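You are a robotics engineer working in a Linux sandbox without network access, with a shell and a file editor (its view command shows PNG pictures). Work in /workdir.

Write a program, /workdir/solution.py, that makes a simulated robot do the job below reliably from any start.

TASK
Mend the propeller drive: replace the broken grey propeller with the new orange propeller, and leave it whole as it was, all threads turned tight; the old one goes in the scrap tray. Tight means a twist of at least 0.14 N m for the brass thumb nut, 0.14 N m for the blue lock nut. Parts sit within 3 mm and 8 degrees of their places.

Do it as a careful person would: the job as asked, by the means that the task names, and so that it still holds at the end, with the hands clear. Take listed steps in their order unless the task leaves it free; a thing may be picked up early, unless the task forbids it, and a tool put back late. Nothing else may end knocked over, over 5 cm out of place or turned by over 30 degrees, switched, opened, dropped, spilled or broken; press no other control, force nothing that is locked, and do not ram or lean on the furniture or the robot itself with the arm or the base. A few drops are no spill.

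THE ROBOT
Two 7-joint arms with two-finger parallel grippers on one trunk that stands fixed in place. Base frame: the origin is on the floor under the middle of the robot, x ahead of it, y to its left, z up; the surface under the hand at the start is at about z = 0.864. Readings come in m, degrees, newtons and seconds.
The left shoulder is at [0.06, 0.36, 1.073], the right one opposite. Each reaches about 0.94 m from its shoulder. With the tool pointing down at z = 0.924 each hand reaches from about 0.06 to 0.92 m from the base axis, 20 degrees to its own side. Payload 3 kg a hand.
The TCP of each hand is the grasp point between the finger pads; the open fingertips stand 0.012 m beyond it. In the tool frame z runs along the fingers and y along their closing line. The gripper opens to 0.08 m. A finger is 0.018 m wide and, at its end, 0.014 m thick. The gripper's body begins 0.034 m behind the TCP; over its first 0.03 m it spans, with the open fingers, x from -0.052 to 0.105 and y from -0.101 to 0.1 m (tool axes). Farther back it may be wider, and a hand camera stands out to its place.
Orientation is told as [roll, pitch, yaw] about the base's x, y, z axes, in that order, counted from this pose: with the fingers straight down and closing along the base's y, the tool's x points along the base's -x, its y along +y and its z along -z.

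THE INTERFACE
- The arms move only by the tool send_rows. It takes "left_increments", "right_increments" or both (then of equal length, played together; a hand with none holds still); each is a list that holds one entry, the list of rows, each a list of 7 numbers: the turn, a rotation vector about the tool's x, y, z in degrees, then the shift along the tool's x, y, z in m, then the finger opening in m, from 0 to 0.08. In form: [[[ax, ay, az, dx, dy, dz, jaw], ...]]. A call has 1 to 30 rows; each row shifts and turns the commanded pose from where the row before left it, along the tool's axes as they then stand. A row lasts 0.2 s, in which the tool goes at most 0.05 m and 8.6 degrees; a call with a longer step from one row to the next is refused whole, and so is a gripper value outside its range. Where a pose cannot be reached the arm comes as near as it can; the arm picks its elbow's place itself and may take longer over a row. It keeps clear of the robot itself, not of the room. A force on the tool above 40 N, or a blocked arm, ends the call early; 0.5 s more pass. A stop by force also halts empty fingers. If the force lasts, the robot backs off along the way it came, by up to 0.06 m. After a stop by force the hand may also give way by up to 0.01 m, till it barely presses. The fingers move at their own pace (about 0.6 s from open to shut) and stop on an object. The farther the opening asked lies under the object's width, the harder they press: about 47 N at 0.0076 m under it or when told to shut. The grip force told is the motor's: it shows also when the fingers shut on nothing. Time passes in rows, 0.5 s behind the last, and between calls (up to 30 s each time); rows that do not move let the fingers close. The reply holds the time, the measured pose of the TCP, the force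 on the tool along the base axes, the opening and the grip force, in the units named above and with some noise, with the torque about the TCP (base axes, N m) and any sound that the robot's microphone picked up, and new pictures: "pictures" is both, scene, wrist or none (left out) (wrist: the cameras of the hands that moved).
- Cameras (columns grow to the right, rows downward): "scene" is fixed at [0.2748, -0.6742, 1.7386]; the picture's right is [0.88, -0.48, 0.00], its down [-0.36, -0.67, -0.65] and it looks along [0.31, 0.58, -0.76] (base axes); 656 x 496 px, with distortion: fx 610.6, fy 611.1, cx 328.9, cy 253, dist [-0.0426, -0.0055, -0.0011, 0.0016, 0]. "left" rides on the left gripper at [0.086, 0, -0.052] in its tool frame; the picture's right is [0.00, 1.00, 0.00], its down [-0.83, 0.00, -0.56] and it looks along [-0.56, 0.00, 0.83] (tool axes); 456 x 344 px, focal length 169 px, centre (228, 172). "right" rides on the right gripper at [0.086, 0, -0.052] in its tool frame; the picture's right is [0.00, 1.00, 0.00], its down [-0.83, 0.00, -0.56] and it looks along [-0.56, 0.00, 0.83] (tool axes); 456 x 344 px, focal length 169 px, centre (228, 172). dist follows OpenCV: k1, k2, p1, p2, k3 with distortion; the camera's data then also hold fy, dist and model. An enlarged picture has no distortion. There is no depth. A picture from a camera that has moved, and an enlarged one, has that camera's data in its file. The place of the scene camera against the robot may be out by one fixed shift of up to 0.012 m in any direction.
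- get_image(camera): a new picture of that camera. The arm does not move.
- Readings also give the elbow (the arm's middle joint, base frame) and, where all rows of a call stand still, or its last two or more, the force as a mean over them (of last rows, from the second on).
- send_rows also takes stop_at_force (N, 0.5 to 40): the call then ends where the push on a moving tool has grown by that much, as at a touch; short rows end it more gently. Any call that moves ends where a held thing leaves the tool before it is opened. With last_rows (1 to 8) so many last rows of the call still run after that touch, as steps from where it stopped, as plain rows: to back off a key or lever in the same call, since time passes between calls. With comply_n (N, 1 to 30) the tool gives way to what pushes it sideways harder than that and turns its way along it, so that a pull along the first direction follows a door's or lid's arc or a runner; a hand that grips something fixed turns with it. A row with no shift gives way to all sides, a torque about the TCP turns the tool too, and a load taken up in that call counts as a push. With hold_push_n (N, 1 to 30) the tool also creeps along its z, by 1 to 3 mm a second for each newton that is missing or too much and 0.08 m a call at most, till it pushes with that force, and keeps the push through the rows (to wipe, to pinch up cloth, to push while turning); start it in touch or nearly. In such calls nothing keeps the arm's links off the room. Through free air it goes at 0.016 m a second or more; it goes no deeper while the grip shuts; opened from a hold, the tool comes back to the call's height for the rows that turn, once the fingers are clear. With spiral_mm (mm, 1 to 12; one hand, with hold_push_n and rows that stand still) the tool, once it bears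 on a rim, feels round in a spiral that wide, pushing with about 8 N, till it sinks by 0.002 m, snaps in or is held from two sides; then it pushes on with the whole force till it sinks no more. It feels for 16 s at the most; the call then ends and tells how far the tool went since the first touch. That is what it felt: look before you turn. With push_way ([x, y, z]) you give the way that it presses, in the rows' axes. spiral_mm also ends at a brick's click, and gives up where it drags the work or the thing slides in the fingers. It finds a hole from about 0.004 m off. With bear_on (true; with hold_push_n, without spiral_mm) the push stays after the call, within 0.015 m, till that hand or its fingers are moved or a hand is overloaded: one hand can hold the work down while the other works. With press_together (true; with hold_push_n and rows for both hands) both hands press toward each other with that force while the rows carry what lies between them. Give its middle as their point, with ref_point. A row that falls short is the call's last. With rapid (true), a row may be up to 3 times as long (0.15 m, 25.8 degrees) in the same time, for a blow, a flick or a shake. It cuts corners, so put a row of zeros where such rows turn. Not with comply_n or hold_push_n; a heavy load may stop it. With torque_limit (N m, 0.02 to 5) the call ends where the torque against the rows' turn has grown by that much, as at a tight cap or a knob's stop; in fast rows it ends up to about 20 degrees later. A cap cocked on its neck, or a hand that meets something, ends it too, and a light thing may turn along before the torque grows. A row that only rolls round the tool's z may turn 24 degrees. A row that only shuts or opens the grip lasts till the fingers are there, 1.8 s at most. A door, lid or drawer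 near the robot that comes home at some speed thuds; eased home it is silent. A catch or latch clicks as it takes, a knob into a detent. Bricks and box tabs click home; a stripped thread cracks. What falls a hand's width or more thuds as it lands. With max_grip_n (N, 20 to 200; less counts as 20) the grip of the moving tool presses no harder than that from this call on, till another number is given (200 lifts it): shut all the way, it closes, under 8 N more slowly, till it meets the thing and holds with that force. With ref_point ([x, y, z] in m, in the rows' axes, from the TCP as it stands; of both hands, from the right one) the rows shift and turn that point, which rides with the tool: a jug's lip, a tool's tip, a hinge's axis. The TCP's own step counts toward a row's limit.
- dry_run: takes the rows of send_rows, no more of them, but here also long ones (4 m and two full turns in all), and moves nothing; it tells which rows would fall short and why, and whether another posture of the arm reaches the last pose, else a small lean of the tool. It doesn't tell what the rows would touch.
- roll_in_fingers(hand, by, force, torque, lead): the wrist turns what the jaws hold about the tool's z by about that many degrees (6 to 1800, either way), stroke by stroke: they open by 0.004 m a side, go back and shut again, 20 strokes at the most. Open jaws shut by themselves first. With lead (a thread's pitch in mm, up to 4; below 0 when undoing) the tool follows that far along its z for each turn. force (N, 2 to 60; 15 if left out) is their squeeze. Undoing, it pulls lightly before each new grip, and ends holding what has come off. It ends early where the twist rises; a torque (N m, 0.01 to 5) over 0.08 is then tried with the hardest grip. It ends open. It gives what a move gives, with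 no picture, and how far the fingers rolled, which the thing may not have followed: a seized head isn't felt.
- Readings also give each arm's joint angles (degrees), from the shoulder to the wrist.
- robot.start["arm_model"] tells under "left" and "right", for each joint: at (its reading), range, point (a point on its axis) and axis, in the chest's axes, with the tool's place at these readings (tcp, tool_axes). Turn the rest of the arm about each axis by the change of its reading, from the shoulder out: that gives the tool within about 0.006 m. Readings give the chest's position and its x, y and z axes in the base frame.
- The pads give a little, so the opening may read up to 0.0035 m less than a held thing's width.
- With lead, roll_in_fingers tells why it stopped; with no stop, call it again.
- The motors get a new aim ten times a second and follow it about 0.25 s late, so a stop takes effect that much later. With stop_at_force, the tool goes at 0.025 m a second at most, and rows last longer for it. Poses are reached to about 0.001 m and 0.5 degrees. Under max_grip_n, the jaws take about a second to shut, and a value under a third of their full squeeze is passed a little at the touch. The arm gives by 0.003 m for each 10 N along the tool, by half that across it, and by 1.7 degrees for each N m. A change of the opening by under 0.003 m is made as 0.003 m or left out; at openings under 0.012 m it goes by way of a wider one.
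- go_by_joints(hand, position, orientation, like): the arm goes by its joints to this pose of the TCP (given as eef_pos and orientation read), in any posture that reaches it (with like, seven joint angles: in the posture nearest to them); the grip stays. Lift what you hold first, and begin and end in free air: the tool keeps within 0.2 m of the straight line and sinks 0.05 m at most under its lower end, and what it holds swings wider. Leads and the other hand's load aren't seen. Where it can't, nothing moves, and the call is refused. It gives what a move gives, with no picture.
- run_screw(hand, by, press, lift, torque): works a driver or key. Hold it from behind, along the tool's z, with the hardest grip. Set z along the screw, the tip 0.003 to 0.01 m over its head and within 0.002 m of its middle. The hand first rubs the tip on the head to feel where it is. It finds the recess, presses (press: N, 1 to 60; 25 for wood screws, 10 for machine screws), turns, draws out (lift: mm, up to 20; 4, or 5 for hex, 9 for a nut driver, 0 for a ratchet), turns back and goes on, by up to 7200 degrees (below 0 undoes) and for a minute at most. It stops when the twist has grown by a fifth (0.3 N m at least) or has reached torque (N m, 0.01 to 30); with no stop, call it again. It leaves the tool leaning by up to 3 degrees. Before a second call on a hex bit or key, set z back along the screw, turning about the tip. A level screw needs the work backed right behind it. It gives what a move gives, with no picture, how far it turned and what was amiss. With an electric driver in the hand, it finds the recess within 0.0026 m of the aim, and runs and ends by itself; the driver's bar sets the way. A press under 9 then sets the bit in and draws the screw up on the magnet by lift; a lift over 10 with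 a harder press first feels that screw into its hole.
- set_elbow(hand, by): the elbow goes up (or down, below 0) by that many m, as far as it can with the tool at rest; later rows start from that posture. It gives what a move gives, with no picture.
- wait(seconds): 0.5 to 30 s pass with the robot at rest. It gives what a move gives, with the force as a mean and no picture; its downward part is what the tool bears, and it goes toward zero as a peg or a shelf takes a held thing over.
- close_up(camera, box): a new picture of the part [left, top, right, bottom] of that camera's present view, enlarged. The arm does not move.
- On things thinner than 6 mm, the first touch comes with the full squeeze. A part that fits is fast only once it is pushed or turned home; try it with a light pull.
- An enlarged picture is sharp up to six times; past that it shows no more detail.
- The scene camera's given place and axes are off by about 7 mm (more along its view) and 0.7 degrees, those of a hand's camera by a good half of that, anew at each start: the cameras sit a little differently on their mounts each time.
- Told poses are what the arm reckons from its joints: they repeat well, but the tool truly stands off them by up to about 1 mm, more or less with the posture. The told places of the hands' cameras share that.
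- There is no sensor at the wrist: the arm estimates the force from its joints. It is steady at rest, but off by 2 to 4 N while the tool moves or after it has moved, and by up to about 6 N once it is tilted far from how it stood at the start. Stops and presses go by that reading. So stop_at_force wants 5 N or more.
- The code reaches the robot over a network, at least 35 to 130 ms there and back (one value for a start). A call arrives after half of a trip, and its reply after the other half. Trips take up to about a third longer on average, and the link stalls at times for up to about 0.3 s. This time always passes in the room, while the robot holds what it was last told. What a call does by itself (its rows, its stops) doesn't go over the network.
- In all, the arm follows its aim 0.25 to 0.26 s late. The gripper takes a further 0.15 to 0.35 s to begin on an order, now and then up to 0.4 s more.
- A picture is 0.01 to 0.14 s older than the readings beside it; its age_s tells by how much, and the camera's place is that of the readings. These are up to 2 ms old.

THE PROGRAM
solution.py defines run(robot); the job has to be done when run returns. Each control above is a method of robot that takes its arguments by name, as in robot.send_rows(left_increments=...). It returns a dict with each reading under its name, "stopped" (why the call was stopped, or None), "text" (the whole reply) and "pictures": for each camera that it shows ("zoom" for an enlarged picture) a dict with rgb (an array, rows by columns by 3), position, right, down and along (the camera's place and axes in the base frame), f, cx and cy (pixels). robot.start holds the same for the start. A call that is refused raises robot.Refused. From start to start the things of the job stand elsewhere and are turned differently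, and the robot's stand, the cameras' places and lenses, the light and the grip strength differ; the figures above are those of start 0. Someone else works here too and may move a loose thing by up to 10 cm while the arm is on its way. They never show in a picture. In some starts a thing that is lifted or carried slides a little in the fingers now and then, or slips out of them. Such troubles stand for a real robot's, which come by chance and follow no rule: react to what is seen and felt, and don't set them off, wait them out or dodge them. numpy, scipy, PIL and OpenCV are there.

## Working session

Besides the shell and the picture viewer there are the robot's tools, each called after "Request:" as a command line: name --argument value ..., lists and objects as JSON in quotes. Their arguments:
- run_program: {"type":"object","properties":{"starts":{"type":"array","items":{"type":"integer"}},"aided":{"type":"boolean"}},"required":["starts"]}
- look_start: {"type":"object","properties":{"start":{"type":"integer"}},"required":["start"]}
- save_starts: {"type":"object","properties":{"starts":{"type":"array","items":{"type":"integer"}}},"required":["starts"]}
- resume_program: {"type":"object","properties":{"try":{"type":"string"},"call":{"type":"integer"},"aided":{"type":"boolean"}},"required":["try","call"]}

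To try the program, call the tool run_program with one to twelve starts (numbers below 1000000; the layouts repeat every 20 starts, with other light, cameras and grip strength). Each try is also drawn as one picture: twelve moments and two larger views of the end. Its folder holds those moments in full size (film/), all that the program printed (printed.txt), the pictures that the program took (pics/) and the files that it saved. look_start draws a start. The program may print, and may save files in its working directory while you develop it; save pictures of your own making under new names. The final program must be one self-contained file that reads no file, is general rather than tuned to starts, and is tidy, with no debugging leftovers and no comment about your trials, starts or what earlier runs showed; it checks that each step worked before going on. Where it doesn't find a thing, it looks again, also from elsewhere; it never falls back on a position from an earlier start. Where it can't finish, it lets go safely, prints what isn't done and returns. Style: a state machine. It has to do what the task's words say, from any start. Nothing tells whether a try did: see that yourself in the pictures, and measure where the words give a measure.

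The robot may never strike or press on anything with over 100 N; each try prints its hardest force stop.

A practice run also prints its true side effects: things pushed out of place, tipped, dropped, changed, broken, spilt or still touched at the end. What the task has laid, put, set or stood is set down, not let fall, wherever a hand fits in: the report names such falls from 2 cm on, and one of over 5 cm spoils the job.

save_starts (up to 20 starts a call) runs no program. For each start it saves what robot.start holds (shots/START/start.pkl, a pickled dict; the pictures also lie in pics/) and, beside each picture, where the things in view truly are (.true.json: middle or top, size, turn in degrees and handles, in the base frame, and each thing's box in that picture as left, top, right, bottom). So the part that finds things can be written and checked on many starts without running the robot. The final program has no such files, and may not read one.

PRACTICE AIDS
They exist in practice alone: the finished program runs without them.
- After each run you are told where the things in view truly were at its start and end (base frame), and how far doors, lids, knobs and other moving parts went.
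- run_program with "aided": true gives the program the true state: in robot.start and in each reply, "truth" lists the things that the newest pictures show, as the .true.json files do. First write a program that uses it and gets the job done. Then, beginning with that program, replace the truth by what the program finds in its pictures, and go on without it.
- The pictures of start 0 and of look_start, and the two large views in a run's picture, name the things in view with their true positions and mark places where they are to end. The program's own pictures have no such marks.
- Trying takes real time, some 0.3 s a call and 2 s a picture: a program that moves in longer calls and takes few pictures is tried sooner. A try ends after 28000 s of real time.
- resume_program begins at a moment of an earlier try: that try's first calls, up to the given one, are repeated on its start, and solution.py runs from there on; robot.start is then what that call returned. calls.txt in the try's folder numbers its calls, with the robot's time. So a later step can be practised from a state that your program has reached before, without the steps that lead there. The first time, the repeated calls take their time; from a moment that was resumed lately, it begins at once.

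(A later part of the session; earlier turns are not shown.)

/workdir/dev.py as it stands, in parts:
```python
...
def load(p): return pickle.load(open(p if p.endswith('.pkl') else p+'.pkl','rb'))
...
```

Request:
run_program --starts '[0,1,2,3,4,5,6,7,8,9,10,11]' --aided true

```text
start 0: the program ran to its end; ended at 798 s after 482 calls; force stops 1, the hardest at 40 N; side effects: prop washer on the floor; spinner cone on the floor; scrap tray was pushed out of place; picture: runs/028_start0/film.png
truly, at the start (base frame, m): new orange propeller middle [0.63, -0.28, 0.89], turned -90.0 degrees; spinner cone middle [0.675, 0.02, 1.013], turned -90.0 degrees; broken grey propeller middle [0.675, 0.038, 0.982], turned -90.0 degrees; scrap tray top [0.645, 0.36, 0.868], turned -90.0 degrees; propeller leaflet middle [0.784, -0.334, 0.997], turned -93.0 degrees; scrap tray middle [0.645, 0.36, 0.875], turned -90.0 degrees
truly, at the end (base frame, m): new orange propeller middle [0.675, 0.02, 0.982], turned -91.0 degrees; propeller washer middle [0.968, -0.503, 0.014], turned -1.0 degrees; brass thumb nut middle [0.755, 0.262, 0.869], turned 55.0 degrees; blue lock nut middle [0.763, 0.339, 0.869], turned 52.0 degrees; spinner cone middle [0.428, 0.537, 0.025], turned 25.0 degrees; broken grey propeller middle [0.657, 0.395, 0.874], turned -147.0 degrees; scrap tray top [0.63, 0.377, 0.868], turned -148.0 degrees; scrap tray middle [0.63, 0.377, 0.875], turned -148.0 degrees; propeller leaflet middle [0.784, -0.334, 0.997], turned -93.0 degrees
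truly, parts that move: upper right workbench drawer slides from 0 (shut) to 300 (open) mm: 0 at the start, 0 to 0 on the way, 0 at the end; lower right workbench drawer slides from 0 (shut) to 300 (open) mm: 0 at the start, 0 to 0 on the way, 0 at the end; vice jaw slides from 0 (shut) to 80 (open) mm: 0 at the start, 0 to 0 on the way, 0 at the end; upper left workbench drawer slides from 0 (shut) to 300 (open) mm: 0 at the start, 0 to 0 on the way, 0 at the end; vice handle turns from 0 (shut) to 7200 (open) degrees: 0 at the start, 0 to 0 on the way, 0 at the end; lower left workbench drawer slides from 0 (shut) to 300 (open) mm: 0 at the start, 0 to 0 on the way, 0 at the end
PARK: the blue lock nut slipped out of the fingers
PARK: the washer slipped out of the fingers
MOUNT: the washer slipped out of the fingers
PICK_UP: the washer is not where it was
PICK_UP: the washer is not where it was
PICK_UP: the washer is not where it was
PICK_UP: the washer is not found from close by
PICK_UP: the washer is not where it was
PARK: the left arm stays short of its aim
PARK: the left arm was stopped: stopped in row 11 (left hand): the force on the tool passed its limit at 40 N (the readings are from after the stop); the commanded pose is now the measured one
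PARK: the bench is not felt
Not done: fit the washer; fit the brass thumb nut; fit the blue lock nut; fit the spinner cone
GIVE_UP: the washer slipped out of the fingers

start 1: the program ran to its end; ended at 894 s after 514 calls; force stops 0; side effects: none; picture: runs/028_start1/film.png
truly, at the start (base frame, m): new orange propeller middle [0.63, -0.28, 0.89], turned -90.0 degrees; spinner cone middle [0.675, 0.02, 1.013], turned -90.0 degrees; broken grey propeller middle [0.675, 0.038, 0.982], turned -90.0 degrees; scrap tray top [0.645, 0.36, 0.868], turned -90.0 degrees
truly, at the end (base frame, m): new orange propeller middle [0.675, 0.019, 0.982], turned -90.0 degrees; propeller washer middle [0.675, 0.02, 0.991], turned -105.0 degrees; brass thumb nut middle [0.675, 0.02, 0.999], turned 51.0 degrees; blue lock nut middle [0.675, 0.02, 1.01], turned 51.0 degrees; spinner cone middle [0.675, 0.02, 1.013], turned -91.0 degrees; broken grey propeller middle [0.646, 0.379, 0.874], turned -91.0 degrees; scrap tray top [0.645, 0.36, 0.868], turned -90.0 degrees; scrap tray middle [0.645, 0.36, 0.875], turned -90.0 degrees; propeller leaflet middle [0.807, -0.302, 0.997], turned -93.0 degrees
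truly, parts that move: upper right workbench drawer slides from 0 (shut) to 300 (open) mm: 0 at the start, 0 to 0 on the way, 0 at the end; lower right workbench drawer slides from 0 (shut) to 300 (open) mm: 0 at the start, 0 to 0 on the way, 0 at the end; vice jaw slides from 0 (shut) to 80 (open) mm: 0 at the start, 0 to 0 on the way, 0 at the end; upper left workbench drawer slides from 0 (shut) to 300 (open) mm: 0 at the start, 0 to 0 on the way, 0 at the end; vice handle turns from 0 (shut) to 7200 (open) degrees: 0 at the start, 0 to 0 on the way, 0 at the end; lower left workbench drawer slides from 0 (shut) to 300 (open) mm: 0 at the start, 0 to 0 on the way, 0 at the end
PARK: the blue lock nut slipped out of the fingers
PARK: the washer slipped out of the fingers
PARK: the washer slipped out of the fingers
PARK: the washer slipped out of the fingers
The propeller is replaced.

start 2: the program ran to its end; ended at 507 s after 302 calls; force stops 0; side effects: none; picture: runs/028_start2/film.png
truly, at the start (base frame, m): new orange propeller middle [0.63, -0.28, 0.89], turned -90.0 degrees; spinner cone middle [0.675, 0.02, 1.013], turned -90.0 degrees; broken grey propeller middle [0.675, 0.038, 0.982], turned -90.0 degrees; scrap tray top [0.645, 0.36, 0.868], turned -90.0 degrees
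truly, at the end (base frame, m): new orange propeller middle [0.63, -0.28, 0.89], turned -90.0 degrees; propeller washer middle [0.712, 0.122, 0.866], turned 90.0 degrees; brass thumb nut middle [0.761, 0.292, 0.869], turned 52.0 degrees; blue lock nut middle [0.776, 0.243, 0.869], turned 52.0 degrees; spinner cone middle [0.66, 0.66, 0.901], turned -89.0 degrees; broken grey propeller middle [0.649, 0.307, 0.879], turned -89.0 degrees; scrap tray top [0.645, 0.36, 0.868], turned -90.0 degrees; scrap tray middle [0.645, 0.36, 0.875], turned -90.0 degrees; propeller leaflet middle [0.795, -0.328, 0.997], turned -90.0 degrees
truly, parts that move: upper right workbench drawer slides from 0 (shut) to 300 (open) mm: 0 at the start, 0 to 0 on the way, 0 at the end; lower right workbench drawer slides from 0 (shut) to 300 (open) mm: 0 at the start, 0 to 0 on the way, 0 at the end; vice jaw slides from 0 (shut) to 80 (open) mm: 0 at the start, 0 to 0 on the way, 0 at the end; upper left workbench drawer slides from 0 (shut) to 300 (open) mm: 0 at the start, 0 to 0 on the way, 0 at the end; lower left workbench drawer slides from 0 (shut) to 300 (open) mm: 0 at the start, 0 to 0 on the way, 0 at the end; vice handle turns from 0 (shut) to 7200 (open) degrees: 0 at the start, 0 to 0 on the way, 0 at the end
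PARK: the blue lock nut slipped out of the fingers
PARK: the brass thumb nut slipped out of the fingers
PARK: the washer slipped out of the fingers
SCRAP: the old propeller slipped out of the fingers
The old propeller is nowhere in sight.
Not done: scrap the old propeller; fit the new propeller; fit the washer; fit the brass thumb nut; fit the blue lock nut; fit the spinner cone

start 3: the program ran to its end; ended at 585 s after 360 calls; force stops 0; side effects: none; picture: runs/028_start3/film.png
truly, at the start (base frame, m): new orange propeller middle [0.63, -0.28, 0.89], turned -90.0 degrees; spinner cone middle [0.675, 0.02, 1.013], turned -90.0 degrees; broken grey propeller middle [0.675, 0.038, 0.982], turned -90.0 degrees; scrap tray top [0.645, 0.36, 0.868], turned -90.0 degrees; propeller leaflet middle [0.799, -0.313, 0.997], turned -85.0 degrees; scrap tray middle [0.645, 0.36, 0.875], turned -90.0 degrees
truly, at the end (base frame, m): new orange propeller middle [0.63, -0.28, 0.89], turned -90.0 degrees; propeller washer middle [0.675, 0.02, 0.991], turned -90.0 degrees; brass thumb nut middle [0.719, 0.107, 0.869], turned 54.0 degrees; spinner cone middle [0.66, 0.661, 0.901], turned -90.0 degrees; broken grey propeller middle [0.675, 0.038, 0.982], turned -89.0 degrees; scrap tray top [0.645, 0.36, 0.868], turned -90.0 degrees; scrap tray middle [0.645, 0.36, 0.875], turned -90.0 degrees; propeller leaflet middle [0.799, -0.313, 0.997], turned -85.0 degrees
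truly, parts that move: upper right workbench drawer slides from 0 (shut) to 300 (open) mm: 0 at the start, 0 to 0 on the way, 0 at the end; lower right workbench drawer slides from 0 (shut) to 300 (open) mm: 0 at the start, 0 to 0 on the way, 0 at the end; vice jaw slides from 0 (shut) to 80 (open) mm: 0 at the start, 0 to 0 on the way, 0 at the end; upper left workbench drawer slides from 0 (shut) to 300 (open) mm: 0 at the start, 0 to 0 on the way, 0 at the end; vice handle turns from 0 (shut) to 7200 (open) degrees: 0 at the start, 0 to 0 on the way, 0 at the end; lower left workbench drawer slides from 0 (shut) to 300 (open) mm: 0 at the start, 0 to 0 on the way, 0 at the end
PARK: the blue lock nut slipped out of the fingers
PARK: the brass thumb nut slipped out of the fingers
PICK_UP: the brass thumb nut is not where it was
PICK_UP: the brass thumb nut is not where it was
PICK_UP: the brass thumb nut is not where it was
PICK_UP: the brass thumb nut is not where it was
PICK_UP: the brass thumb nut is not where it was
PICK_UP: the brass thumb nut is not where it was
PICK_UP: the brass thumb nut is not where it was
PICK_UP: the fingers missed the brass thumb nut
Not done: take off the brass thumb nut; take off the washer; scrap the old propeller; fit the new propeller; fit the washer; fit the brass thumb nut; fit the blue lock nut; fit the spinner cone

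start 4: the program ran to its end; ended at 1294 s after 774 calls; force stops 0; side effects: none; picture: runs/028_start4/film.png
truly, at the start (base frame, m): new orange propeller middle [0.63, -0.28, 0.89], turned -90.0 degrees; spinner cone middle [0.675, 0.02, 1.013], turned -90.0 degrees; broken grey propeller middle [0.675, 0.039, 0.982], turned -90.0 degrees; scrap tray top [0.645, 0.36, 0.868], turned -90.0 degrees; propeller leaflet middle [0.785, -0.324, 0.997], turned -85.0 degrees; scrap tray middle [0.645, 0.36, 0.875], turned -90.0 degrees
truly, at the end (base frame, m): new orange propeller middle [0.675, 0.02, 0.982], turned 89.0 degrees; propeller washer middle [0.768, 0.569, 0.866], turned 88.0 degrees; brass thumb nut middle [0.762, 0.504, 0.869], turned -50.0 degrees; blue lock nut middle [0.764, 0.452, 0.869], turned 52.0 degrees; spinner cone middle [0.66, 0.741, 0.901], turned -89.0 degrees; broken grey propeller middle [0.654, 0.376, 0.874], turned -88.0 degrees; scrap tray top [0.655, 0.361, 0.868], turned -88.0 degrees; scrap tray middle [0.655, 0.361, 0.875], turned -88.0 degrees; propeller leaflet middle [0.785, -0.324, 0.997], turned -85.0 degrees
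truly, parts that move: upper right workbench drawer slides from 0 (shut) to 300 (open) mm: 0 at the start, 0 to 0 on the way, 0 at the end; lower right workbench drawer slides from 0 (shut) to 300 (open) mm: 0 at the start, 0 to 0 on the way, 0 at the end; upper left workbench drawer slides from 0 (shut) to 300 (open) mm: 0 at the start, 0 to 0 on the way, 0 at the end; lower left workbench drawer slides from 0 (shut) to 300 (open) mm: 0 at the start, 0 to 0 on the way, 0 at the end; vice jaw slides from 0 (shut) to 80 (open) mm: 0 at the start, 0 to 0 on the way, 0 at the end; vice handle turns from 0 (shut) to 7200 (open) degrees: 0 at the start, 0 to 0 on the way, 0 at the end
PARK: the spinner cone slipped out of the fingers
TAKE_OFF: the brass thumb nut slipped out of the fingers
PARK: the brass thumb nut slipped out of the fingers
PARK: the washer slipped out of the fingers
PARK: the washer slipped out of the fingers
MOUNT: the new propeller slipped out of the fingers
PARK: the bench is not felt
PICK_UP: the left arm does not reach its aim
PARK: the bench is not felt
PICK_UP: the left arm does not reach its aim
PICK_UP: the left arm does not reach its aim
PICK_UP: the hand met something on its way to the washer
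PICK_UP: the hand met something on its way to the washer
PICK_UP: the left arm does not reach its aim
PICK_UP: the left arm does not reach its aim
PARK: the washer slipped out of the fingers
Not done: fit the washer; fit the brass thumb nut; fit the blue lock nut; fit the spinner cone

start 5: the program ran to its end; ended at 507 s after 297 calls; force stops 0; side effects: none; picture: runs/028_start5/film.png
truly, at the start (base frame, m): new orange propeller middle [0.63, -0.33, 0.89], turned -90.0 degrees; spinner cone middle [0.675, -0.03, 1.013], turned -90.0 degrees; broken grey propeller middle [0.675, -0.011, 0.982], turned -90.0 degrees; scrap tray top [0.645, 0.31, 0.868], turned -90.0 degrees; scrap tray middle [0.645, 0.31, 0.875], turned -90.0 degrees; propeller leaflet middle [0.794, -0.389, 0.997], turned -85.0 degrees
truly, at the end (base frame, m): new orange propeller middle [0.63, -0.33, 0.89], turned -90.0 degrees; propeller washer middle [0.769, 0.484, 0.866], turned -90.0 degrees; brass thumb nut middle [0.756, 0.197, 0.869], turned 54.0 degrees; blue lock nut middle [0.764, 0.252, 0.869], turned 54.0 degrees; spinner cone middle [0.668, 0.612, 0.901], turned -90.0 degrees; broken grey propeller middle [0.654, 0.218, 0.883], turned -87.0 degrees; scrap tray top [0.645, 0.31, 0.868], turned -90.0 degrees; scrap tray middle [0.645, 0.31, 0.875], turned -90.0 degrees; propeller leaflet middle [0.794, -0.389, 0.997], turned -85.0 degrees
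truly, parts that move: upper right workbench drawer slides from 0 (shut) to 300 (open) mm: 0 at the start, 0 to 0 on the way, 0 at the end; lower right workbench drawer slides from 0 (shut) to 300 (open) mm: 0 at the start, 0 to 0 on the way, 0 at the end; vice jaw slides from 0 (shut) to 80 (open) mm: 0 at the start, 0 to 0 on the way, 0 at the end; upper left workbench drawer slides from 0 (shut) to 300 (open) mm: 0 at the start, 0 to 0 on the way, 0 at the end; lower left workbench drawer slides from 0 (shut) to 300 (open) mm: 0 at the start, 0 to 0 on the way, 0 at the end; vice handle turns from 0 (shut) to 7200 (open) degrees: 0 at the start, 0 to 0 on the way, 0 at the end
PARK: the blue lock nut slipped out of the fingers
PARK: the brass thumb nut slipped out of the fingers
SCRAP: the old propeller slipped out of the fingers
The old propeller is nowhere in sight.
Not done: scrap the old propeller; fit the new propeller; fit the washer; fit the brass thumb nut; fit the blue lock nut; fit the spinner cone

start 6: the program ran to its end; ended at 577 s after 330 calls; force stops 0; side effects: none; picture: runs/028_start6/film.png
truly, at the start (base frame, m): new orange propeller middle [0.63, -0.28, 0.89], turned -90.0 degrees; spinner cone middle [0.675, 0.02, 1.013], turned -90.0 degrees; broken grey propeller middle [0.675, 0.039, 0.982], turned -90.0 degrees; scrap tray top [0.645, 0.36, 0.868], turned -90.0 degrees
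truly, at the end (base frame, m): new orange propeller middle [0.63, -0.28, 0.89], turned -90.0 degrees; propeller washer middle [0.772, 0.468, 0.866], turned -67.0 degrees; brass thumb nut middle [0.764, 0.367, 0.869], turned 55.0 degrees; blue lock nut middle [0.752, 0.451, 0.869], turned 53.0 degrees; spinner cone middle [0.659, 0.661, 0.901], turned -89.0 degrees; broken grey propeller middle [0.648, 0.301, 0.88], turned -88.0 degrees; scrap tray top [0.645, 0.36, 0.868], turned -90.0 degrees; scrap tray middle [0.645, 0.36, 0.875], turned -90.0 degrees; propeller leaflet middle [0.814, -0.323, 0.997], turned -84.0 degrees
truly, parts that move: upper right workbench drawer slides from 0 (shut) to 300 (open) mm: 0 at the start, 0 to 0 on the way, 0 at the end; lower right workbench drawer slides from 0 (shut) to 300 (open) mm: 0 at the start, 0 to 0 on the way, 0 at the end; vice jaw slides from 0 (shut) to 80 (open) mm: 0 at the start, 0 to 0 on the way, 0 at the end; upper left workbench drawer slides from 0 (shut) to 300 (open) mm: 0 at the start, 0 to 0 on the way, 0 at the end; vice handle turns from 0 (shut) to 7200 (open) degrees: 0 at the start, 0 to 0 on the way, 0 at the end; lower left workbench drawer slides from 0 (shut) to 300 (open) mm: 0 at the start, 0 to 0 on the way, 0 at the end
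PARK: the washer slipped out of the fingers
PARK: the washer slipped out of the fingers
SCRAP: the old propeller slipped out of the fingers
The old propeller is nowhere in sight.
Not done: scrap the old propeller; fit the new propeller; fit the washer; fit the brass thumb nut; fit the blue lock nut; fit the spinner cone

start 7: the program ran to its end; ended at 641 s after 421 calls; force stops 0; side effects: broken propeller was dropped, not set down; picture: runs/028_start7/film.png
truly, at the start (base frame, m): new orange propeller middle [0.63, -0.28, 0.89], turned -90.0 degrees; spinner cone middle [0.675, 0.02, 1.013], turned -90.0 degrees; broken grey propeller middle [0.675, 0.038, 0.982], turned -90.0 degrees; scrap tray top [0.645, 0.36, 0.868], turned -90.0 degrees; scrap tray middle [0.645, 0.36, 0.875], turned -90.0 degrees; propeller leaflet middle [0.793, -0.307, 0.997], turned -83.0 degrees
truly, at the end (base frame, m): new orange propeller middle [0.63, -0.28, 0.89], turned -90.0 degrees; propeller washer middle [0.76, 0.289, 0.866], turned -83.0 degrees; brass thumb nut middle [0.908, 0.092, 0.878], turned -2.0 degrees; blue lock nut middle [0.759, 0.453, 0.869], turned 57.0 degrees; spinner cone middle [0.66, 0.661, 0.901], turned -89.0 degrees; broken grey propeller middle [0.57, 0.215, 0.87], turned -39.0 degrees; scrap tray top [0.647, 0.36, 0.868], turned -90.0 degrees; scrap tray middle [0.647, 0.36, 0.875], turned -90.0 degrees; propeller leaflet middle [0.793, -0.307, 0.997], turned -83.0 degrees
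truly, parts that move: upper right workbench drawer slides from 0 (shut) to 300 (open) mm: 0 at the start, 0 to 0 on the way, 0 at the end; lower right workbench drawer slides from 0 (shut) to 300 (open) mm: 0 at the start, 0 to 0 on the way, 0 at the end; vice jaw slides from 0 (shut) to 80 (open) mm: 0 at the start, 0 to 0 on the way, 0 at the end; upper left workbench drawer slides from 0 (shut) to 300 (open) mm: 0 at the start, 0 to 0 on the way, 0 at the end; vice handle turns from 0 (shut) to 7200 (open) degrees: 0 at the start, 0 to 0 on the way, 0 at the end; lower left workbench drawer slides from 0 (shut) to 300 (open) mm: 0 at the start, 0 to 0 on the way, 0 at the end
PARK: the brass thumb nut slipped out of the fingers
SCRAP: the old propeller slipped out of the fingers
PICK_UP: the hand met something on its way to the old propeller
PICK_UP: the hand met something on its way to the old propeller
PICK_UP: the hand met something on its way to the old propeller
PICK_UP: the hand met something on its way to the old propeller
PICK_UP: the hand met something on its way to the old propeller
PICK_UP: the hand met something on its way to the old propeller
PICK_UP: the hand met something on its way to the old propeller
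PICK_UP: the hand met something on its way to the old propeller
Not done: scrap the old propeller; fit the new propeller; fit the washer; fit the brass thumb nut; fit the blue lock nut; fit the spinner cone

start 8: the program ran to its end; ended at 530 s after 320 calls; force stops 0; side effects: broken propeller was dropped, not set down; picture: runs/028_start8/film.png
truly, at the start (base frame, m): new orange propeller middle [0.63, -0.28, 0.89], turned -90.0 degrees; spinner cone middle [0.675, 0.02, 1.013], turned -90.0 degrees; broken grey propeller middle [0.675, 0.039, 0.982], turned -90.0 degrees; scrap tray top [0.645, 0.36, 0.868], turned -90.0 degrees
truly, at the end (base frame, m): new orange propeller middle [0.63, -0.28, 0.89], turned -90.0 degrees; propeller washer middle [0.572, 0.28, 0.866], turned -15.0 degrees; brass thumb nut middle [0.771, 0.336, 0.869], turned 61.0 degrees; blue lock nut middle [0.765, 0.452, 0.869], turned 53.0 degrees; spinner cone middle [0.661, 0.661, 0.901], turned -90.0 degrees; broken grey propeller middle [0.661, 0.26, 0.884], turned -86.0 degrees; scrap tray top [0.645, 0.36, 0.868], turned -90.0 degrees; scrap tray middle [0.645, 0.36, 0.875], turned -90.0 degrees; propeller leaflet middle [0.814, -0.3, 0.997], turned -89.0 degrees
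truly, parts that move: upper right workbench drawer slides from 0 (shut) to 300 (open) mm: 0 at the start, 0 to 0 on the way, 0 at the end; lower right workbench drawer slides from 0 (shut) to 300 (open) mm: 0 at the start, 0 to 0 on the way, 0 at the end; vice jaw slides from 0 (shut) to 80 (open) mm: 0 at the start, 0 to 0 on the way, 0 at the end; upper left workbench drawer slides from 0 (shut) to 300 (open) mm: 0 at the start, 0 to 0 on the way, 0 at the end; lower left workbench drawer slides from 0 (shut) to 300 (open) mm: 0 at the start, 0 to 0 on the way, 0 at the end; vice handle turns from 0 (shut) to 7200 (open) degrees: 0 at the start, 0 to 0 on the way, 0 at the end
PARK: the brass thumb nut slipped out of the fingers
PARK: the brass thumb nut slipped out of the fingers
PARK: the brass thumb nut slipped out of the fingers
SCRAP: the old propeller slipped out of the fingers
The old propeller is nowhere in sight.
Not done: scrap the old propeller; fit the new propeller; fit the washer; fit the brass thumb nut; fit the blue lock nut; fit the spinner cone

start 9: the program ran to its end; ended at 923 s after 523 calls; force stops 0; side effects: none; picture: runs/028_start9/film.png
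truly, at the start (base frame, m): new orange propeller middle [0.63, -0.28, 0.89], turned -90.0 degrees; spinner cone middle [0.675, 0.02, 1.013], turned -90.0 degrees; broken grey propeller middle [0.675, 0.038, 0.982], turned -90.0 degrees; scrap tray top [0.645, 0.36, 0.868], turned -90.0 degrees; scrap tray middle [0.645, 0.36, 0.875], turned -90.0 degrees; propeller leaflet middle [0.791, -0.315, 0.997], turned -84.0 degrees
truly, at the end (base frame, m): new orange propeller middle [0.63, -0.28, 0.89], turned -90.0 degrees; propeller washer middle [0.715, 0.117, 0.866], turned -106.0 degrees; brass thumb nut middle [0.761, 0.525, 0.869], turned -90.0 degrees; blue lock nut middle [0.757, 0.371, 0.869], turned 53.0 degrees; spinner cone middle [0.662, 0.661, 0.901], turned -90.0 degrees; broken grey propeller middle [0.674, 0.039, 0.982], turned -88.0 degrees; scrap tray top [0.645, 0.36, 0.868], turned -90.0 degrees; scrap tray middle [0.645, 0.36, 0.875], turned -90.0 degrees; propeller leaflet middle [0.791, -0.315, 0.997], turned -84.0 degrees
truly, parts that move: upper right workbench drawer slides from 0 (shut) to 300 (open) mm: 0 at the start, 0 to 0 on the way, 0 at the end; lower right workbench drawer slides from 0 (shut) to 300 (open) mm: 0 at the start, 0 to 0 on the way, 0 at the end; vice jaw slides from 0 (shut) to 80 (open) mm: 0 at the start, 0 to 0 on the way, 0 at the end; upper left workbench drawer slides from 0 (shut) to 300 (open) mm: 0 at the start, 0 to 0 on the way, 0 at the end; lower left workbench drawer slides from 0 (shut) to 300 (open) mm: 0 at the start, 0 to 0 on the way, 0 at the end; vice handle turns from 0 (shut) to 7200 (open) degrees: 0 at the start, 0 to 0 on the way, 0 at the end
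PARK: the blue lock nut slipped out of the fingers
PARK: the brass thumb nut slipped out of the fingers
PARK: the brass thumb nut slipped out of the fingers
PARK: the washer slipped out of the fingers
PICK_UP: the fingers missed the washer
PICK_UP: the fingers missed the washer
PICK_UP: the fingers missed the washer
PICK_UP: the fingers missed the washer
PICK_UP: the fingers missed the washer
PICK_UP: the fingers missed the washer
PICK_UP: the fingers missed the washer
PICK_UP: the fingers missed the washer
Not done: take off the washer; scrap the old propeller; fit the new propeller; fit the washer; fit the brass thumb nut; fit the blue lock nut; fit the spinner cone

start 10: the program ran to its end; ended at 1067 s after 695 calls; force stops 0; side effects: none; picture: runs/028_start10/film.png
truly, at the start (base frame, m): new orange propeller middle [0.63, -0.28, 0.89], turned -90.0 degrees; spinner cone middle [0.675, 0.02, 1.013], turned -90.0 degrees; broken grey propeller middle [0.675, 0.039, 0.982], turned -90.0 degrees; scrap tray top [0.645, 0.36, 0.868], turned -90.0 degrees; scrap tray middle [0.645, 0.36, 0.875], turned -90.0 degrees
truly, at the end (base frame, m): new orange propeller middle [0.675, 0.02, 0.982], turned -90.0 degrees; propeller washer middle [0.773, 0.467, 0.872], turned -119.0 degrees; brass thumb nut middle [0.764, 0.371, 0.869], turned 54.0 degrees; blue lock nut middle [0.755, 0.453, 0.869], turned -19.0 degrees; spinner cone middle [0.661, 0.66, 0.901], turned -89.0 degrees; broken grey propeller middle [0.649, 0.342, 0.874], turned 90.0 degrees; scrap tray top [0.649, 0.361, 0.868], turned -89.0 degrees; scrap tray middle [0.649, 0.361, 0.875], turned -89.0 degrees; propeller leaflet middle [0.808, -0.35, 0.997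], turned -95.0 degrees
truly, parts that move: upper right workbench drawer slides from 0 (shut) to 300 (open) mm: 0 at the start, 0 to 0 on the way, 0 at the end; lower right workbench drawer slides from 0 (shut) to 300 (open) mm: 0 at the start, 0 to 0 on the way, 0 at the end; vice jaw slides from 0 (shut) to 80 (open) mm: 0 at the start, 0 to 0 on the way, 0 at the end; upper left workbench drawer slides from 0 (shut) to 300 (open) mm: 0 at the start, 0 to 0 on the way, 0 at the end; lower left workbench drawer slides from 0 (shut) to 300 (open) mm: 0 at the start, 0 to 0 on the way, 0 at the end; vice handle turns from 0 (shut) to 7200 (open) degrees: 0 at the start, 0 to 0 on the way, 0 at the end
PARK: the washer slipped out of the fingers
PARK: the washer slipped out of the fingers
PARK: the washer is not where it was
PICK_UP: the hand met something on its way to the washer
SCRAP: the old propeller slipped out of the fingers
PICK_UP: the washer is not where it was
PICK_UP: the washer is not where it was
PICK_UP: the washer is not found from close by
PICK_UP: the washer is not found from close by
PICK_UP: the washer is not found from close by
PICK_UP: the washer is not found from close by
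PICK_UP: the washer is not found from close by
PICK_UP: the washer is not found from close by
PICK_UP: the washer is not found from close by
Not done: fit the washer; fit the brass thumb nut; fit the blue lock nut; fit the spinner cone

start 11: the program ran to its end; ended at 479 s after 279 calls; force stops 0; side effects: broken propeller was dropped, not set down; picture: runs/028_start11/film.png
truly, at the start (base frame, m): new orange propeller middle [0.63, -0.28, 0.89], turned -90.0 degrees; spinner cone middle [0.675, 0.02, 1.013], turned -90.0 degrees; broken grey propeller middle [0.675, 0.039, 0.982], turned -90.0 degrees; scrap tray top [0.645, 0.36, 0.868], turned -90.0 degrees; propeller leaflet middle [0.801, -0.314, 0.997], turned -98.0 degrees; scrap tray middle [0.645, 0.36, 0.875], turned -90.0 degrees
truly, at the end (base frame, m): new orange propeller middle [0.63, -0.28, 0.89], turned -90.0 degrees; propeller washer middle [0.756, 0.531, 0.866], turned -116.0 degrees; brass thumb nut middle [0.765, 0.235, 0.869], turned 52.0 degrees; blue lock nut middle [0.77, 0.291, 0.869], turned 54.0 degrees; spinner cone middle [0.659, 0.66, 0.901], turned -90.0 degrees; broken grey propeller middle [0.66, 0.26, 0.884], turned -82.0 degrees; scrap tray top [0.645, 0.36, 0.868], turned -90.0 degrees; scrap tray middle [0.645, 0.36, 0.875], turned -90.0 degrees; propeller leaflet middle [0.801, -0.314, 0.997], turned -98.0 degrees
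truly, parts that move: upper right workbench drawer slides from 0 (shut) to 300 (open) mm: 0 at the start, 0 to 0 on the way, 0 at the end; lower right workbench drawer slides from 0 (shut) to 300 (open) mm: 0 at the start, 0 to 0 on the way, 0 at the end; vice jaw slides from 0 (shut) to 80 (open) mm: 0 at the start, 0 to 0 on the way, 0 at the end; upper left workbench drawer slides from 0 (shut) to 300 (open) mm: 0 at the start, 0 to 0 on the way, 0 at the end; vice handle turns from 0 (shut) to 7200 (open) degrees: 0 at the start, 0 to 0 on the way, 0 at the end; lower left workbench drawer slides from 0 (shut) to 300 (open) mm: 0 at the start, 0 to 0 on the way, 0 at the end
PARK: the blue lock nut slipped out of the fingers
PARK: the brass thumb nut slipped out of the fingers
SCRAP: the old propeller slipped out of the fingers
The old propeller is nowhere in sight.
Not done: scrap the old propeller; fit the new propeller; fit the washer; fit the brass thumb nut; fit the blue lock nut; fit the spinner cone
```

```bash
cd /workdir && cat pm.py show.sh; for s in 2 5; do n=$(grep -n "STATE scrap" runs/028_start$s/log.txt | head -1 | cut -d: -f1); sed -n "$n,\$p" runs/028_start$s/log.txt | grep -v "send\|TRUE \(tray\|cone\|blue\|brass\|washer\|new\|leaf\)" | head -24 | cut -c1-150; done
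```

```text
import sys, pickle, glob, cv2, numpy as np
# pm.py run n1 n2 ... : montage of saved pictures
run=sys.argv[1]; ims=[]
for n in sys.argv[2:]:
    f=glob.glob(f'runs/{run}/p{int(n):03d}_*.pkl')[0]
    im=pickle.load(open(f,'rb'))['pic']['rgb'][:,:,::-1]
    im=cv2.resize(np.ascontiguousarray(im),(456,344)); cv2.putText(im,f.split('/')[-1][:-4],(4,16),0,0.5,(0,255,0),1); ims.append(im)
while len(ims)%3: ims.append(np.zeros_like(ims[0]))
cv2.imwrite('v.png',np.vstack([np.hstack(ims[i:i+3]) for i in range(0,len(ims),3)]))
#!/bin/bash
# show.sh run from to : compact log lines between call numbers
awk -v a=$2 -v b=$3 '{ if (match($0,/^  #[0-9]+/)) n=substr($0,4,RLENGTH-3)+0; if (n>=a && n<=b) print }' runs/$1/log.txt | sed -e 's/send //' -e "s/{'max_grip_n': 200}//" -e "s/{'stop_at_force': \([0-9]*\)}/S\1/" -e "s/stopped in row/row/" -e "s/ (left hand)//" -e "s/; the commanded pose is now the measured one//" -e 's/^ *//' -e 's/, /,/g' | sed -e "s# J[-0-9]*/[-0-9/]*/\([-0-9]*\) # J\1 #" | cut -c1-${4:-190}
STATE scrap old propeller call 243
INJECTED DROP old propeller
        TRUE old [0.649, 0.307, 0.879] -89.0 14
SETBACK the old propeller slipped out of the fingers
STATE recover old propeller call 245
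STATE search old propeller call 249
  #253 close_up left p019_search_old
     LOCATE OLD_SHAPE [0.678  0.2361 0.864 ] ang 70.4 col 0.41 edge 0.15
     LOCATE OLD_SHAPE [0.6292 0.2355 0.864 ] ang 117.2 col 0.42 edge 0.08
     LOCATE OLD_SHAPE [0.6092 0.2983 0.864 ] ang 90.7 col 0.48 edge 0.19
  #254 close_up left p020_search_old
     LOCATE OLD_SHAPE [0.6526 0.2885 0.868 ] ang 90.2 col 0.00 edge 0.55
  #257 close_up left p021_search_old
     LOCATE OLD_SHAPE [0.5971 0.3705 0.864 ] ang 83.3 col 0.38 edge 0.27
     LOCATE OLD_SHAPE [0.5965 0.3012 0.864 ] ang 82.8 col 0.35 edge 0.28
     LOCATE OLD_SHAPE [0.597  0.4062 0.864 ] ang 83.2 col 0.38 edge 0.26
  #258 close_up left p022_search_old
     LOCATE OLD_SHAPE [0.646  0.2895 0.868 ] ang 89.5 col 0.00 edge 0.46
  #261 close_up left p023_search_old
     LOCATE OLD_SHAPE [0.6119 0.4112 0.864 ] ang 89.1 col 0.48 edge 0.19
     LOCATE OLD_SHAPE [0.6058 0.2856 0.864 ] ang 84.6 col 0.49 edge 0.19
     LOCATE OLD_SHAPE [0.5353 0.4838 0.864 ] ang 90.6 col 0.48 edge 0.12
  #262 close_up left p024_search_old
     LOCATE OLD_SHAPE [0.6495 0.2816 0.868 ] ang 89.8 col 0.00 edge 0.39
STATE scrap old propeller call 237
INJECTED DROP old propeller
        TRUE old [0.654, 0.218, 0.883] -87.0 26
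SETBACK the old propeller slipped out of the fingers
STATE recover old propeller call 239
STATE search old propeller call 243
  #247 close_up left p017_search_old
     LOCATE OLD_SHAPE [0.6748 0.1768 0.864 ] ang 78.0 col 0.65 edge 0.19
     LOCATE OLD_SHAPE [0.6415 0.1795 0.864 ] ang 112.6 col 0.45 edge 0.14
     LOCATE OLD_SHAPE [0.6645 0.1168 0.864 ] ang 77.3 col 0.33 edge 0.12
  #248 close_up left p018_search_old
     LOCATE OLD_SHAPE [0.6601 0.1987 0.868 ] ang 92.9 col 0.00 edge 0.36
  #251 close_up left p019_search_old
     LOCATE OLD_SHAPE [0.662  0.1824 0.864 ] ang 80.1 col 0.62 edge 0.19
     LOCATE OLD_SHAPE [0.6266 0.1798 0.864 ] ang 112.3 col 0.49 edge 0.17
     LOCATE OLD_SHAPE [0.5389 0.0367 0.864 ] ang 92.8 col 0.43 edge 0.17
  #252 close_up left p020_search_old
     LOCATE OLD_SHAPE [0.6535 0.1989 0.868 ] ang 94.2 col 0.00 edge 0.41
  #255 close_up left p021_search_old
     LOCATE OLD_SHAPE [0.6725 0.1665 0.864 ] ang 79.7 col 0.68 edge 0.18
     LOCATE OLD_SHAPE [0.6365 0.1665 0.864 ] ang 112.4 col 0.47 edge 0.12
     LOCATE OLD_SHAPE [0.5351 0.4041 0.864 ] ang 80.2 col 0.54 edge 0.06
  #256 close_up left p022_search_old
     LOCATE OLD_SHAPE [0.6589 0.19   0.868 ] ang 92.5 col 0.00 edge 0.26
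```

```bash
cd /workdir && cat > pm2.py <<'E'
import sys, pickle, glob, cv2, numpy as np
ims=[]
for a in sys.argv[1:]:
    run,n=a.split(':')
    f=glob.glob(f'runs/{run}/p{int(n):03d}_*.pkl')[0]
    im=pickle.load(open(f,'rb'))['pic']['rgb'][:,:,::-1]
    im=cv2.resize(np.ascontiguousarray(im),(456,344)); cv2.putText(im,a,(4,16),0,0.5,(0,255,0),1); ims.append(im)
while len(ims)%3: ims.append(np.zeros_like(ims[0]))
cv2.imwrite('v.png',np.vstack([np.hstack(ims[i:i+3]) for i in range(0,len(ims),3)]))
E
for s in 6 8 11 7 10; do echo "== $s"; n=$(grep -n "STATE scrap" runs/028_start$s/log.txt | head -1 | cut -d: -f1); sed -n "$n,\$p" runs/028_start$s/log.txt | grep "TRUE old\|close_up\|STATE\|POSTURE" | head -9 | cut -c1-150; done; python3 pm2.py 028_start2:19 028_start2:20 028_start5:17 028_start5:18 028_start5:19 028_start5:20
```

```text
== 6
STATE scrap old propeller call 270
        TRUE old [0.648, 0.301, 0.88] -88.0 15
STATE recover old propeller call 272
STATE search old propeller call 276
  #280 close_up left p019_search_old
  #281 close_up left p020_search_old
  #284 close_up left p021_search_old
  #285 close_up left p022_search_old
  #288 close_up left p023_search_old
== 8
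STATE scrap old propeller call 260
        TRUE old [0.662, 0.26, 0.884] -86.0 27
STATE recover old propeller call 262
        TRUE old [0.661, 0.26, 0.884] -86.0 27
STATE search old propeller call 266
  #270 close_up left p020_search_old
  #271 close_up left p021_search_old
  #274 close_up left p022_search_old
  #275 close_up left p023_search_old
== 11
STATE scrap old propeller call 219
        TRUE old [0.66, 0.259, 0.884] -82.0 28
        TRUE old [0.66, 0.26, 0.884] -82.0 28
STATE recover old propeller call 221
STATE search old propeller call 225
  #229 close_up left p015_search_old
  #230 close_up left p016_search_old
  #233 close_up left p017_search_old
  #234 close_up left p018_search_old
== 7
STATE scrap old propeller call 229
        TRUE old [0.57, 0.215, 0.87] -39.0 180
STATE recover old propeller call 231
STATE search old propeller call 235
  #239 close_up left p016_search_old
STATE pick_up old propeller call 239
  #244 close_up left p018_pick_up_old
  #247 close_up left p019_pick_up_old
     POSTURE [0.584 0.203 0.882] [-39.  20.] room -0.004
== 10
STATE scrap old propeller call 315
        TRUE old [0.66, 0.234, 0.889] -89.0 11
STATE recover old propeller call 317
STATE search old propeller call 321
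  #325 close_up left p029_search_old
  #326 close_up left p030_search_old
  #329 close_up left p031_search_old
  #330 close_up left p032_search_old
  #333 close_up left p033_search_old
```

View /workdir/v.png

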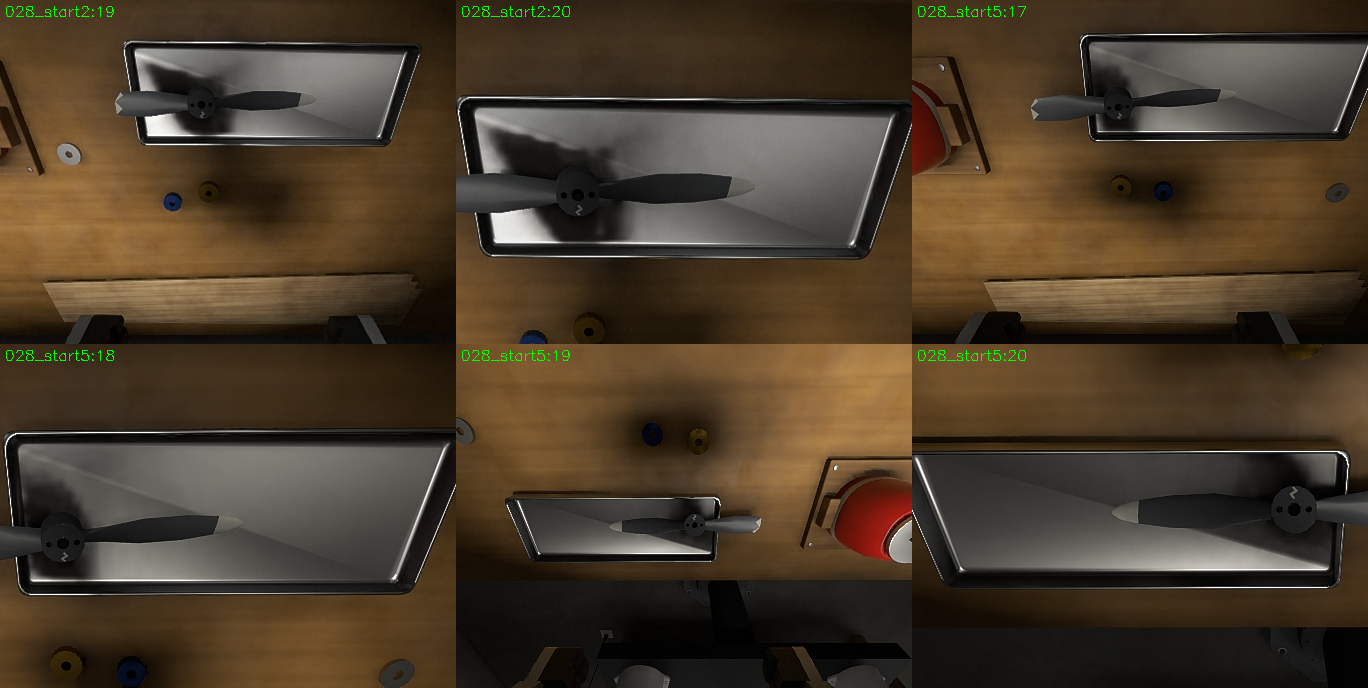

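```bash
cd /workdir && f(){ n=$(grep -n "$2" runs/028_start$1/log.txt | sed -n ${4:-1}p | cut -d: -f1); sed -n "$n,\$p" runs/028_start$1/log.txt | grep -v "send\|TRUE \(tray\|cone\|new\|leaf\)" | head -$3 | cut -c1-150; }; echo == 3; f 3 "INJECTED DROP brass" 24; echo == 9; f 9 "INJECTED DROP washer" 16;  n=$(grep -n "fingers missed" runs/028_start9/log.txt | head -1 | cut -d: -f1); sed -n "$((n-8)),${n}p" runs/028_start9/log.txt | cut -c1-200; echo == 0; f 0 "INJECTED DROP washer" 60 2
```

```text
== 3
INJECTED DROP brass thumb nut
SETBACK the brass thumb nut slipped out of the fingers
STATE recover brass thumb nut call 198
STATE search brass thumb nut call 202
  #206 close_up left p013_search_brass
        TRUE brass [0.719, 0.108, 0.869] 54.0 0
     LOCATE ring[-0.05 -0.75] [0.721  0.1071 0.864 ] ang 0.0 col 0.29 edge 0.27
     LOCATE ring[-0.05 -0.75] [0.6806 0.0675 0.864 ] ang 0.0 col 0.18 edge 0.26
     LOCATE ring[-0.05 -0.75] [0.9092 0.1695 0.864 ] ang 0.0 col 0.12 edge 0.11
  #209 close_up left p014_search_brass
     LOCATE ring[-0.05 -0.75] [0.7672 0.1651 0.864 ] ang 0.0 col 0.20 edge 0.18
     LOCATE ring[-0.05 -0.75] [0.6918 0.1102 0.864 ] ang 0.0 col 0.24 edge 0.14
     LOCATE ring[-0.05 -0.75] [0.6867 0.0659 0.864 ] ang 0.0 col 0.08 edge 0.25
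  #212 close_up left p015_search_brass
     LOCATE ring[-0.05 -0.75] [0.7174 0.1133 0.864 ] ang 0.0 col 0.76 edge 0.36
  #213 close_up left p016_search_brass
     LOCATE ring[-0.05 -0.75] [0.7205 0.1049 0.864 ] ang 0.0 col 0.49 edge 0.79
STATE pick_up brass thumb nut call 213
  #216 close_up left p017_pick_up_brass
     LOCATE ring[-0.05 -0.75] [0.7194 0.1056 0.864 ] ang 0.0 col 0.00 edge 0.60
     LYING [0.7208 0.1026 0.864 ] ang 103.5 col 0.26 edge 0.25 -> False False
SETBACK the brass thumb nut is not where it was
STATE recover brass thumb nut call 216
     TOP brass thumb nut 0.9967 seated 1.0046 shaft [0.6752 0.02   0.976 ]
== 9
INJECTED DROP washer
SETBACK the washer slipped out of the fingers
STATE recover washer call 281
STATE search washer call 285
  #289 close_up left p022_search_washer
        TRUE washer [0.726, 0.123, 0.866] -90.0 0
     LOCATE ring[0.25 0.7 ] [0.7263 0.1223 0.864 ] ang 0.0 col 0.76 edge 0.43
  #290 close_up left p023_search_washer
     LOCATE ring[0.25 0.7 ] [0.7261 0.1222 0.864 ] ang 0.0 col 0.78 edge 0.54
     LYING [0.7122 0.1252 0.864 ] ang 8.9 col 0.78 edge 0.29 -> True False
STATE pick_up washer call 290
  #293 close_up left p024_pick_up_washer
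     LOCATE ring[0.25 0.7 ] [0.7255 0.1214 0.864 ] ang 0.0 col 0.77 edge 0.61
     LYING [0.7282 0.1292 0.864 ] ang 251.1 col 0.82 edge 0.29 -> True False
     POSTURE [0.725 0.121 0.88 ] [-150.  -18.] room -0.000
     POSTURE [0.731 0.124 0.88 ] [-150.  -18.] room 0.005
  #294 t481 send l n2 p[0.7259, 0.1222, 1.0815] o[-0.1, 0.0, -150.2] F[-1.2, 0.4, -1.2] w0.0471 g0 J13/30/9/75/-5/75/-128  
  #295 t482 send l n3 p[0.7465, 0.1339, 1.0806] o[0.2, -17.8, -150.2] F[-0.8, 0.2, -2.1] w0.0471 g0 J10/51/12/39/4/102/-132  
  #296 t488 send l n29 p[0.7464, 0.1336, 0.9371] o[0.1, -17.9, -150.2] F[-0.8, 0.9, -0.9] w0.0471 g0 J8/50/12/62/4/81/-135 {'stop_at_force': 5} 
  #297 t492 send l n12 p[0.7305, 0.1234, 0.8801] o[0.1, -18.0, -150.2] F[-1.2, 0.6, -1.9] w0.0471 g0 J9/50/10/70/5/73/-136 {'stop_at_force': 5} 
  #298 t493 send l n1 p[0.7309, 0.1244, 0.8803] o[0.1, -18.0, -150.2] F[-1.3, 0.4, -2.0] w0.0000 g22 J9/50/10/70/5/73/-136 {'max_grip_n': 200} 
        TRUE washer [0.716, 0.116, 0.866] -106.0 0
  #299 t494 send l n1 p[0.7304, 0.1247, 0.8799] o[0.2, -17.9, -150.2] F[-0.7, 0.2, -1.0] w0.0431 g0 J9/50/10/71/5/72/-136  
        TRUE washer [0.715, 0.117, 0.866] -106.0 0
SETBACK the fingers missed the washer
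== 0sed: -e expression #1, char 1: unknown command: ','
```

```bash
cd /workdir && f(){ n=$(grep -n "$2" runs/028_start$1/log.txt | sed -n ${4:-1}p | cut -d: -f1); sed -n "$n,\$p" runs/028_start$1/log.txt | grep -v "send\|TRUE \(tray\|cone\|new\|leaf\)" | head -$3 | cut -c1-120; }; echo == 0; f 0 "STATE mount washer" 200 | grep -v "LOCATE.*col 0.[012]" | head -90; python3 pm2.py 028_start3:13 028_start3:14 028_start3:16 028_start3:17 028_start7:16 028_start7:18
```

```text
== 0
STATE mount washer call 311
        TRUE washer [0.777, 0.281, 1.042] 151.0 0
        TRUE washer [0.777, 0.281, 1.043] 151.0 0
        TRUE washer [0.778, 0.28, 1.043] -165.0 0
        TRUE washer [0.407, 0.168, 0.07] 48.0 22
SETBACK the washer slipped out of the fingers
STATE recover washer call 316
        TRUE washer [0.768, -0.373, 0.02] -30.0 88
        TRUE washer [1.077, -0.51, 0.014] 6.0 90
        TRUE washer [1.0, -0.504, 0.014] 179.0 90
        TRUE washer [0.973, -0.503, 0.014] -1.0 90
        TRUE washer [0.968, -0.503, 0.014] -1.0 90
     TOP washer 0.9885 seated 0.9934000000000001 shaft [0.6752 0.0198 0.976 ]
STATE search washer call 324
  #328 close_up left p021_search_washer
     LOCATE ring[0.25 0.7 ] [ 0.6878 -0.0155  0.864 ] ang 0.0 col 0.89 edge 0.18
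  #329 close_up left p022_search_washer
     LOCATE ring[0.25 0.7 ] [ 0.6829 -0.0142  0.864 ] ang 0.0 col 0.89 edge 0.16
     LYING [ 0.6743 -0.016   0.864 ] ang 41.5 col 0.74 edge 0.44 -> True True
STATE pick_up washer call 329
  #332 close_up left p023_pick_up_washer
     LOCATE ring[0.25 0.7 ] [ 0.659  -0.0289  0.864 ] ang 0.0 col 0.39 edge 0.23
     LYING [ 0.6552 -0.0388  0.864 ] ang 95.2 col 0.47 edge 0.46 -> False True
SETBACK the washer is not where it was
STATE recover washer call 332
     TOP washer 0.9883 seated 0.9934000000000001 shaft [0.6752 0.0198 0.976 ]
STATE search washer call 340
  #345 close_up right p024_search_washer
     LOCATE ring[0.25 0.7 ] [0.6902 0.0658 0.864 ] ang 0.0 col 0.71 edge 0.17
  #346 close_up right p025_search_washer
     LOCATE ring[0.25 0.7 ] [0.6782 0.048  0.864 ] ang 0.0 col 0.83 edge 0.14
     LYING [0.6742 0.0574 0.864 ] ang 321.4 col 0.71 edge 0.39 -> False True
     LOCATE ring[0.25 0.7 ] [0.7313 0.0702 0.864 ] ang 0.0 col 0.50 edge 0.17
  #347 close_up right p026_search_washer
     LOCATE ring[0.25 0.7 ] [0.7314 0.0693 0.864 ] ang 0.0 col 0.57 edge 0.17
     LYING [0.7254 0.0675 0.864 ] ang 214.9 col 0.73 edge 0.33 -> False True
     LOCATE ring[0.25 0.7 ] [0.7319 0.01   0.864 ] ang 0.0 col 0.48 edge 0.21
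  #348 close_up right p027_search_washer
     LOCATE ring[0.25 0.7 ] [0.7345 0.0148 0.864 ] ang 0.0 col 0.57 edge 0.16
     LYING [0.7259 0.0057 0.864 ] ang 5.2 col 0.70 edge 0.37 -> False True
  #351 close_up right p028_search_washer
     LOCATE ring[0.25 0.7 ] [0.6453 0.0107 0.864 ] ang 0.0 col 0.66 edge 0.28
  #352 close_up right p029_search_washer
     LOCATE ring[0.25 0.7 ] [0.6502 0.0112 0.864 ] ang 0.0 col 0.61 edge 0.24
     LYING [0.6535 0.0097 0.864 ] ang 314.2 col 0.80 edge 0.37 -> False True
     LOCATE ring[0.25 0.7 ] [0.6472 0.0647 0.864 ] ang 0.0 col 0.67 edge 0.22
  #353 close_up right p030_search_washer
     LOCATE ring[0.25 0.7 ] [0.6484 0.0613 0.864 ] ang 0.0 col 0.67 edge 0.17
     LYING [0.6554 0.0663 0.864 ] ang 49.6 col 0.71 edge 0.38 -> False True
     LOCATE ring[0.25 0.7 ] [0.6035 0.0104 0.864 ] ang 0.0 col 0.70 edge 0.20
  #354 close_up right p031_search_washer
     LOCATE ring[0.25 0.7 ] [0.605  0.0138 0.864 ] ang 0.0 col 0.66 edge 0.08
     LYING [0.6071 0.0129 0.864 ] ang 27.0 col 0.72 edge 0.34 -> False True
  #359 close_up left p032_search_washer
     LOCATE ring[0.25 0.7 ] [ 0.6673 -0.0487  0.864 ] ang 0.0 col 0.87 edge 0.24
  #360 close_up left p033_search_washer
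     LOCATE ring[0.25 0.7 ] [ 0.668  -0.0464  0.864 ] ang 0.0 col 0.87 edge 0.18
     LYING [ 0.6748 -0.0337  0.864 ] ang 188.1 col 0.90 edge 0.41 -> True True
STATE pick_up washer call 360
  #363 close_up left p034_pick_up_washer
     LOCATE ring[0.25 0.7 ] [ 0.6631 -0.0553  0.864 ] ang 0.0 col 0.54 edge 0.13
     LYING [ 0.6711 -0.0682  0.864 ] ang 192.7 col 0.57 edge 0.15 -> False True
SETBACK the washer is not where it was
STATE recover washer call 363
     TOP washer 0.9882 seated 0.9934000000000001 shaft [0.6752 0.0198 0.976 ]
STATE search washer call 375
  #379 t621 go_b l n0 p[0.5008, 0.3399, 1.2237] o[-0.1, 0.1, -0.1] F[0.0, -1.1, 0.9] w0.0156 g0 J1/-21/1/119/0/83/2 {'ha
  #381 close_up right p035_search_washer
     LOCATE ring[0.25 0.7 ] [0.691  0.0744 0.864 ] ang 0.0 col 0.72 edge 0.12
  #382 close_up right p036_search_washer
     LOCATE ring[0.25 0.7 ] [0.679  0.0569 0.864 ] ang 0.0 col 0.83 edge 0.13
     LYING [0.669  0.0476 0.864 ] ang 2.3 col 0.73 edge 0.34 -> False True
     LOCATE ring[0.25 0.7 ] [0.7354 0.0238 0.864 ] ang 0.0 col 0.67 edge 0.09
  #383 close_up right p037_search_washer
     LOCATE ring[0.25 0.7 ] [0.7353 0.0249 0.864 ] ang 0.0 col 0.73 edge 0.14
     LYING [0.7278 0.0135 0.864 ] ang 175.9 col 0.77 edge 0.32 -> False True
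     LOCATE ring[0.25 0.7 ] [0.7323 0.0751 0.864 ] ang 0.0 col 0.53 edge 0.10
  #384 close_up right p038_search_washer
     LOCATE ring[0.25 0.7 ] [0.7313 0.0669 0.864 ] ang 0.0 col 0.59 edge 0.13
     LYING [0.7183 0.0575 0.864 ] ang 132.9 col 0.70 edge 0.54 -> True True
STATE pick_up washer call 384
  #388 close_up left p039_pick_up_washer
     LYING [0.7126 0.0779 0.864 ] ang 85.8 col 0.28 edge 0.38 -> False True
SETBACK the washer is not where it was
STATE recover washer call 388
     TOP washer 0.9884 seated 0.9934000000000001 shaft [0.6752 0.0198 0.976 ]
STATE search washer call 397
  #401 close_up left p040_search_washer
     LOCATE ring[0.25 0.7 ] [ 0.6789 -0.0133  0.864 ] ang 0.0 col 0.80 edge 0.19
  #402 close_up left p041_search_washer
```

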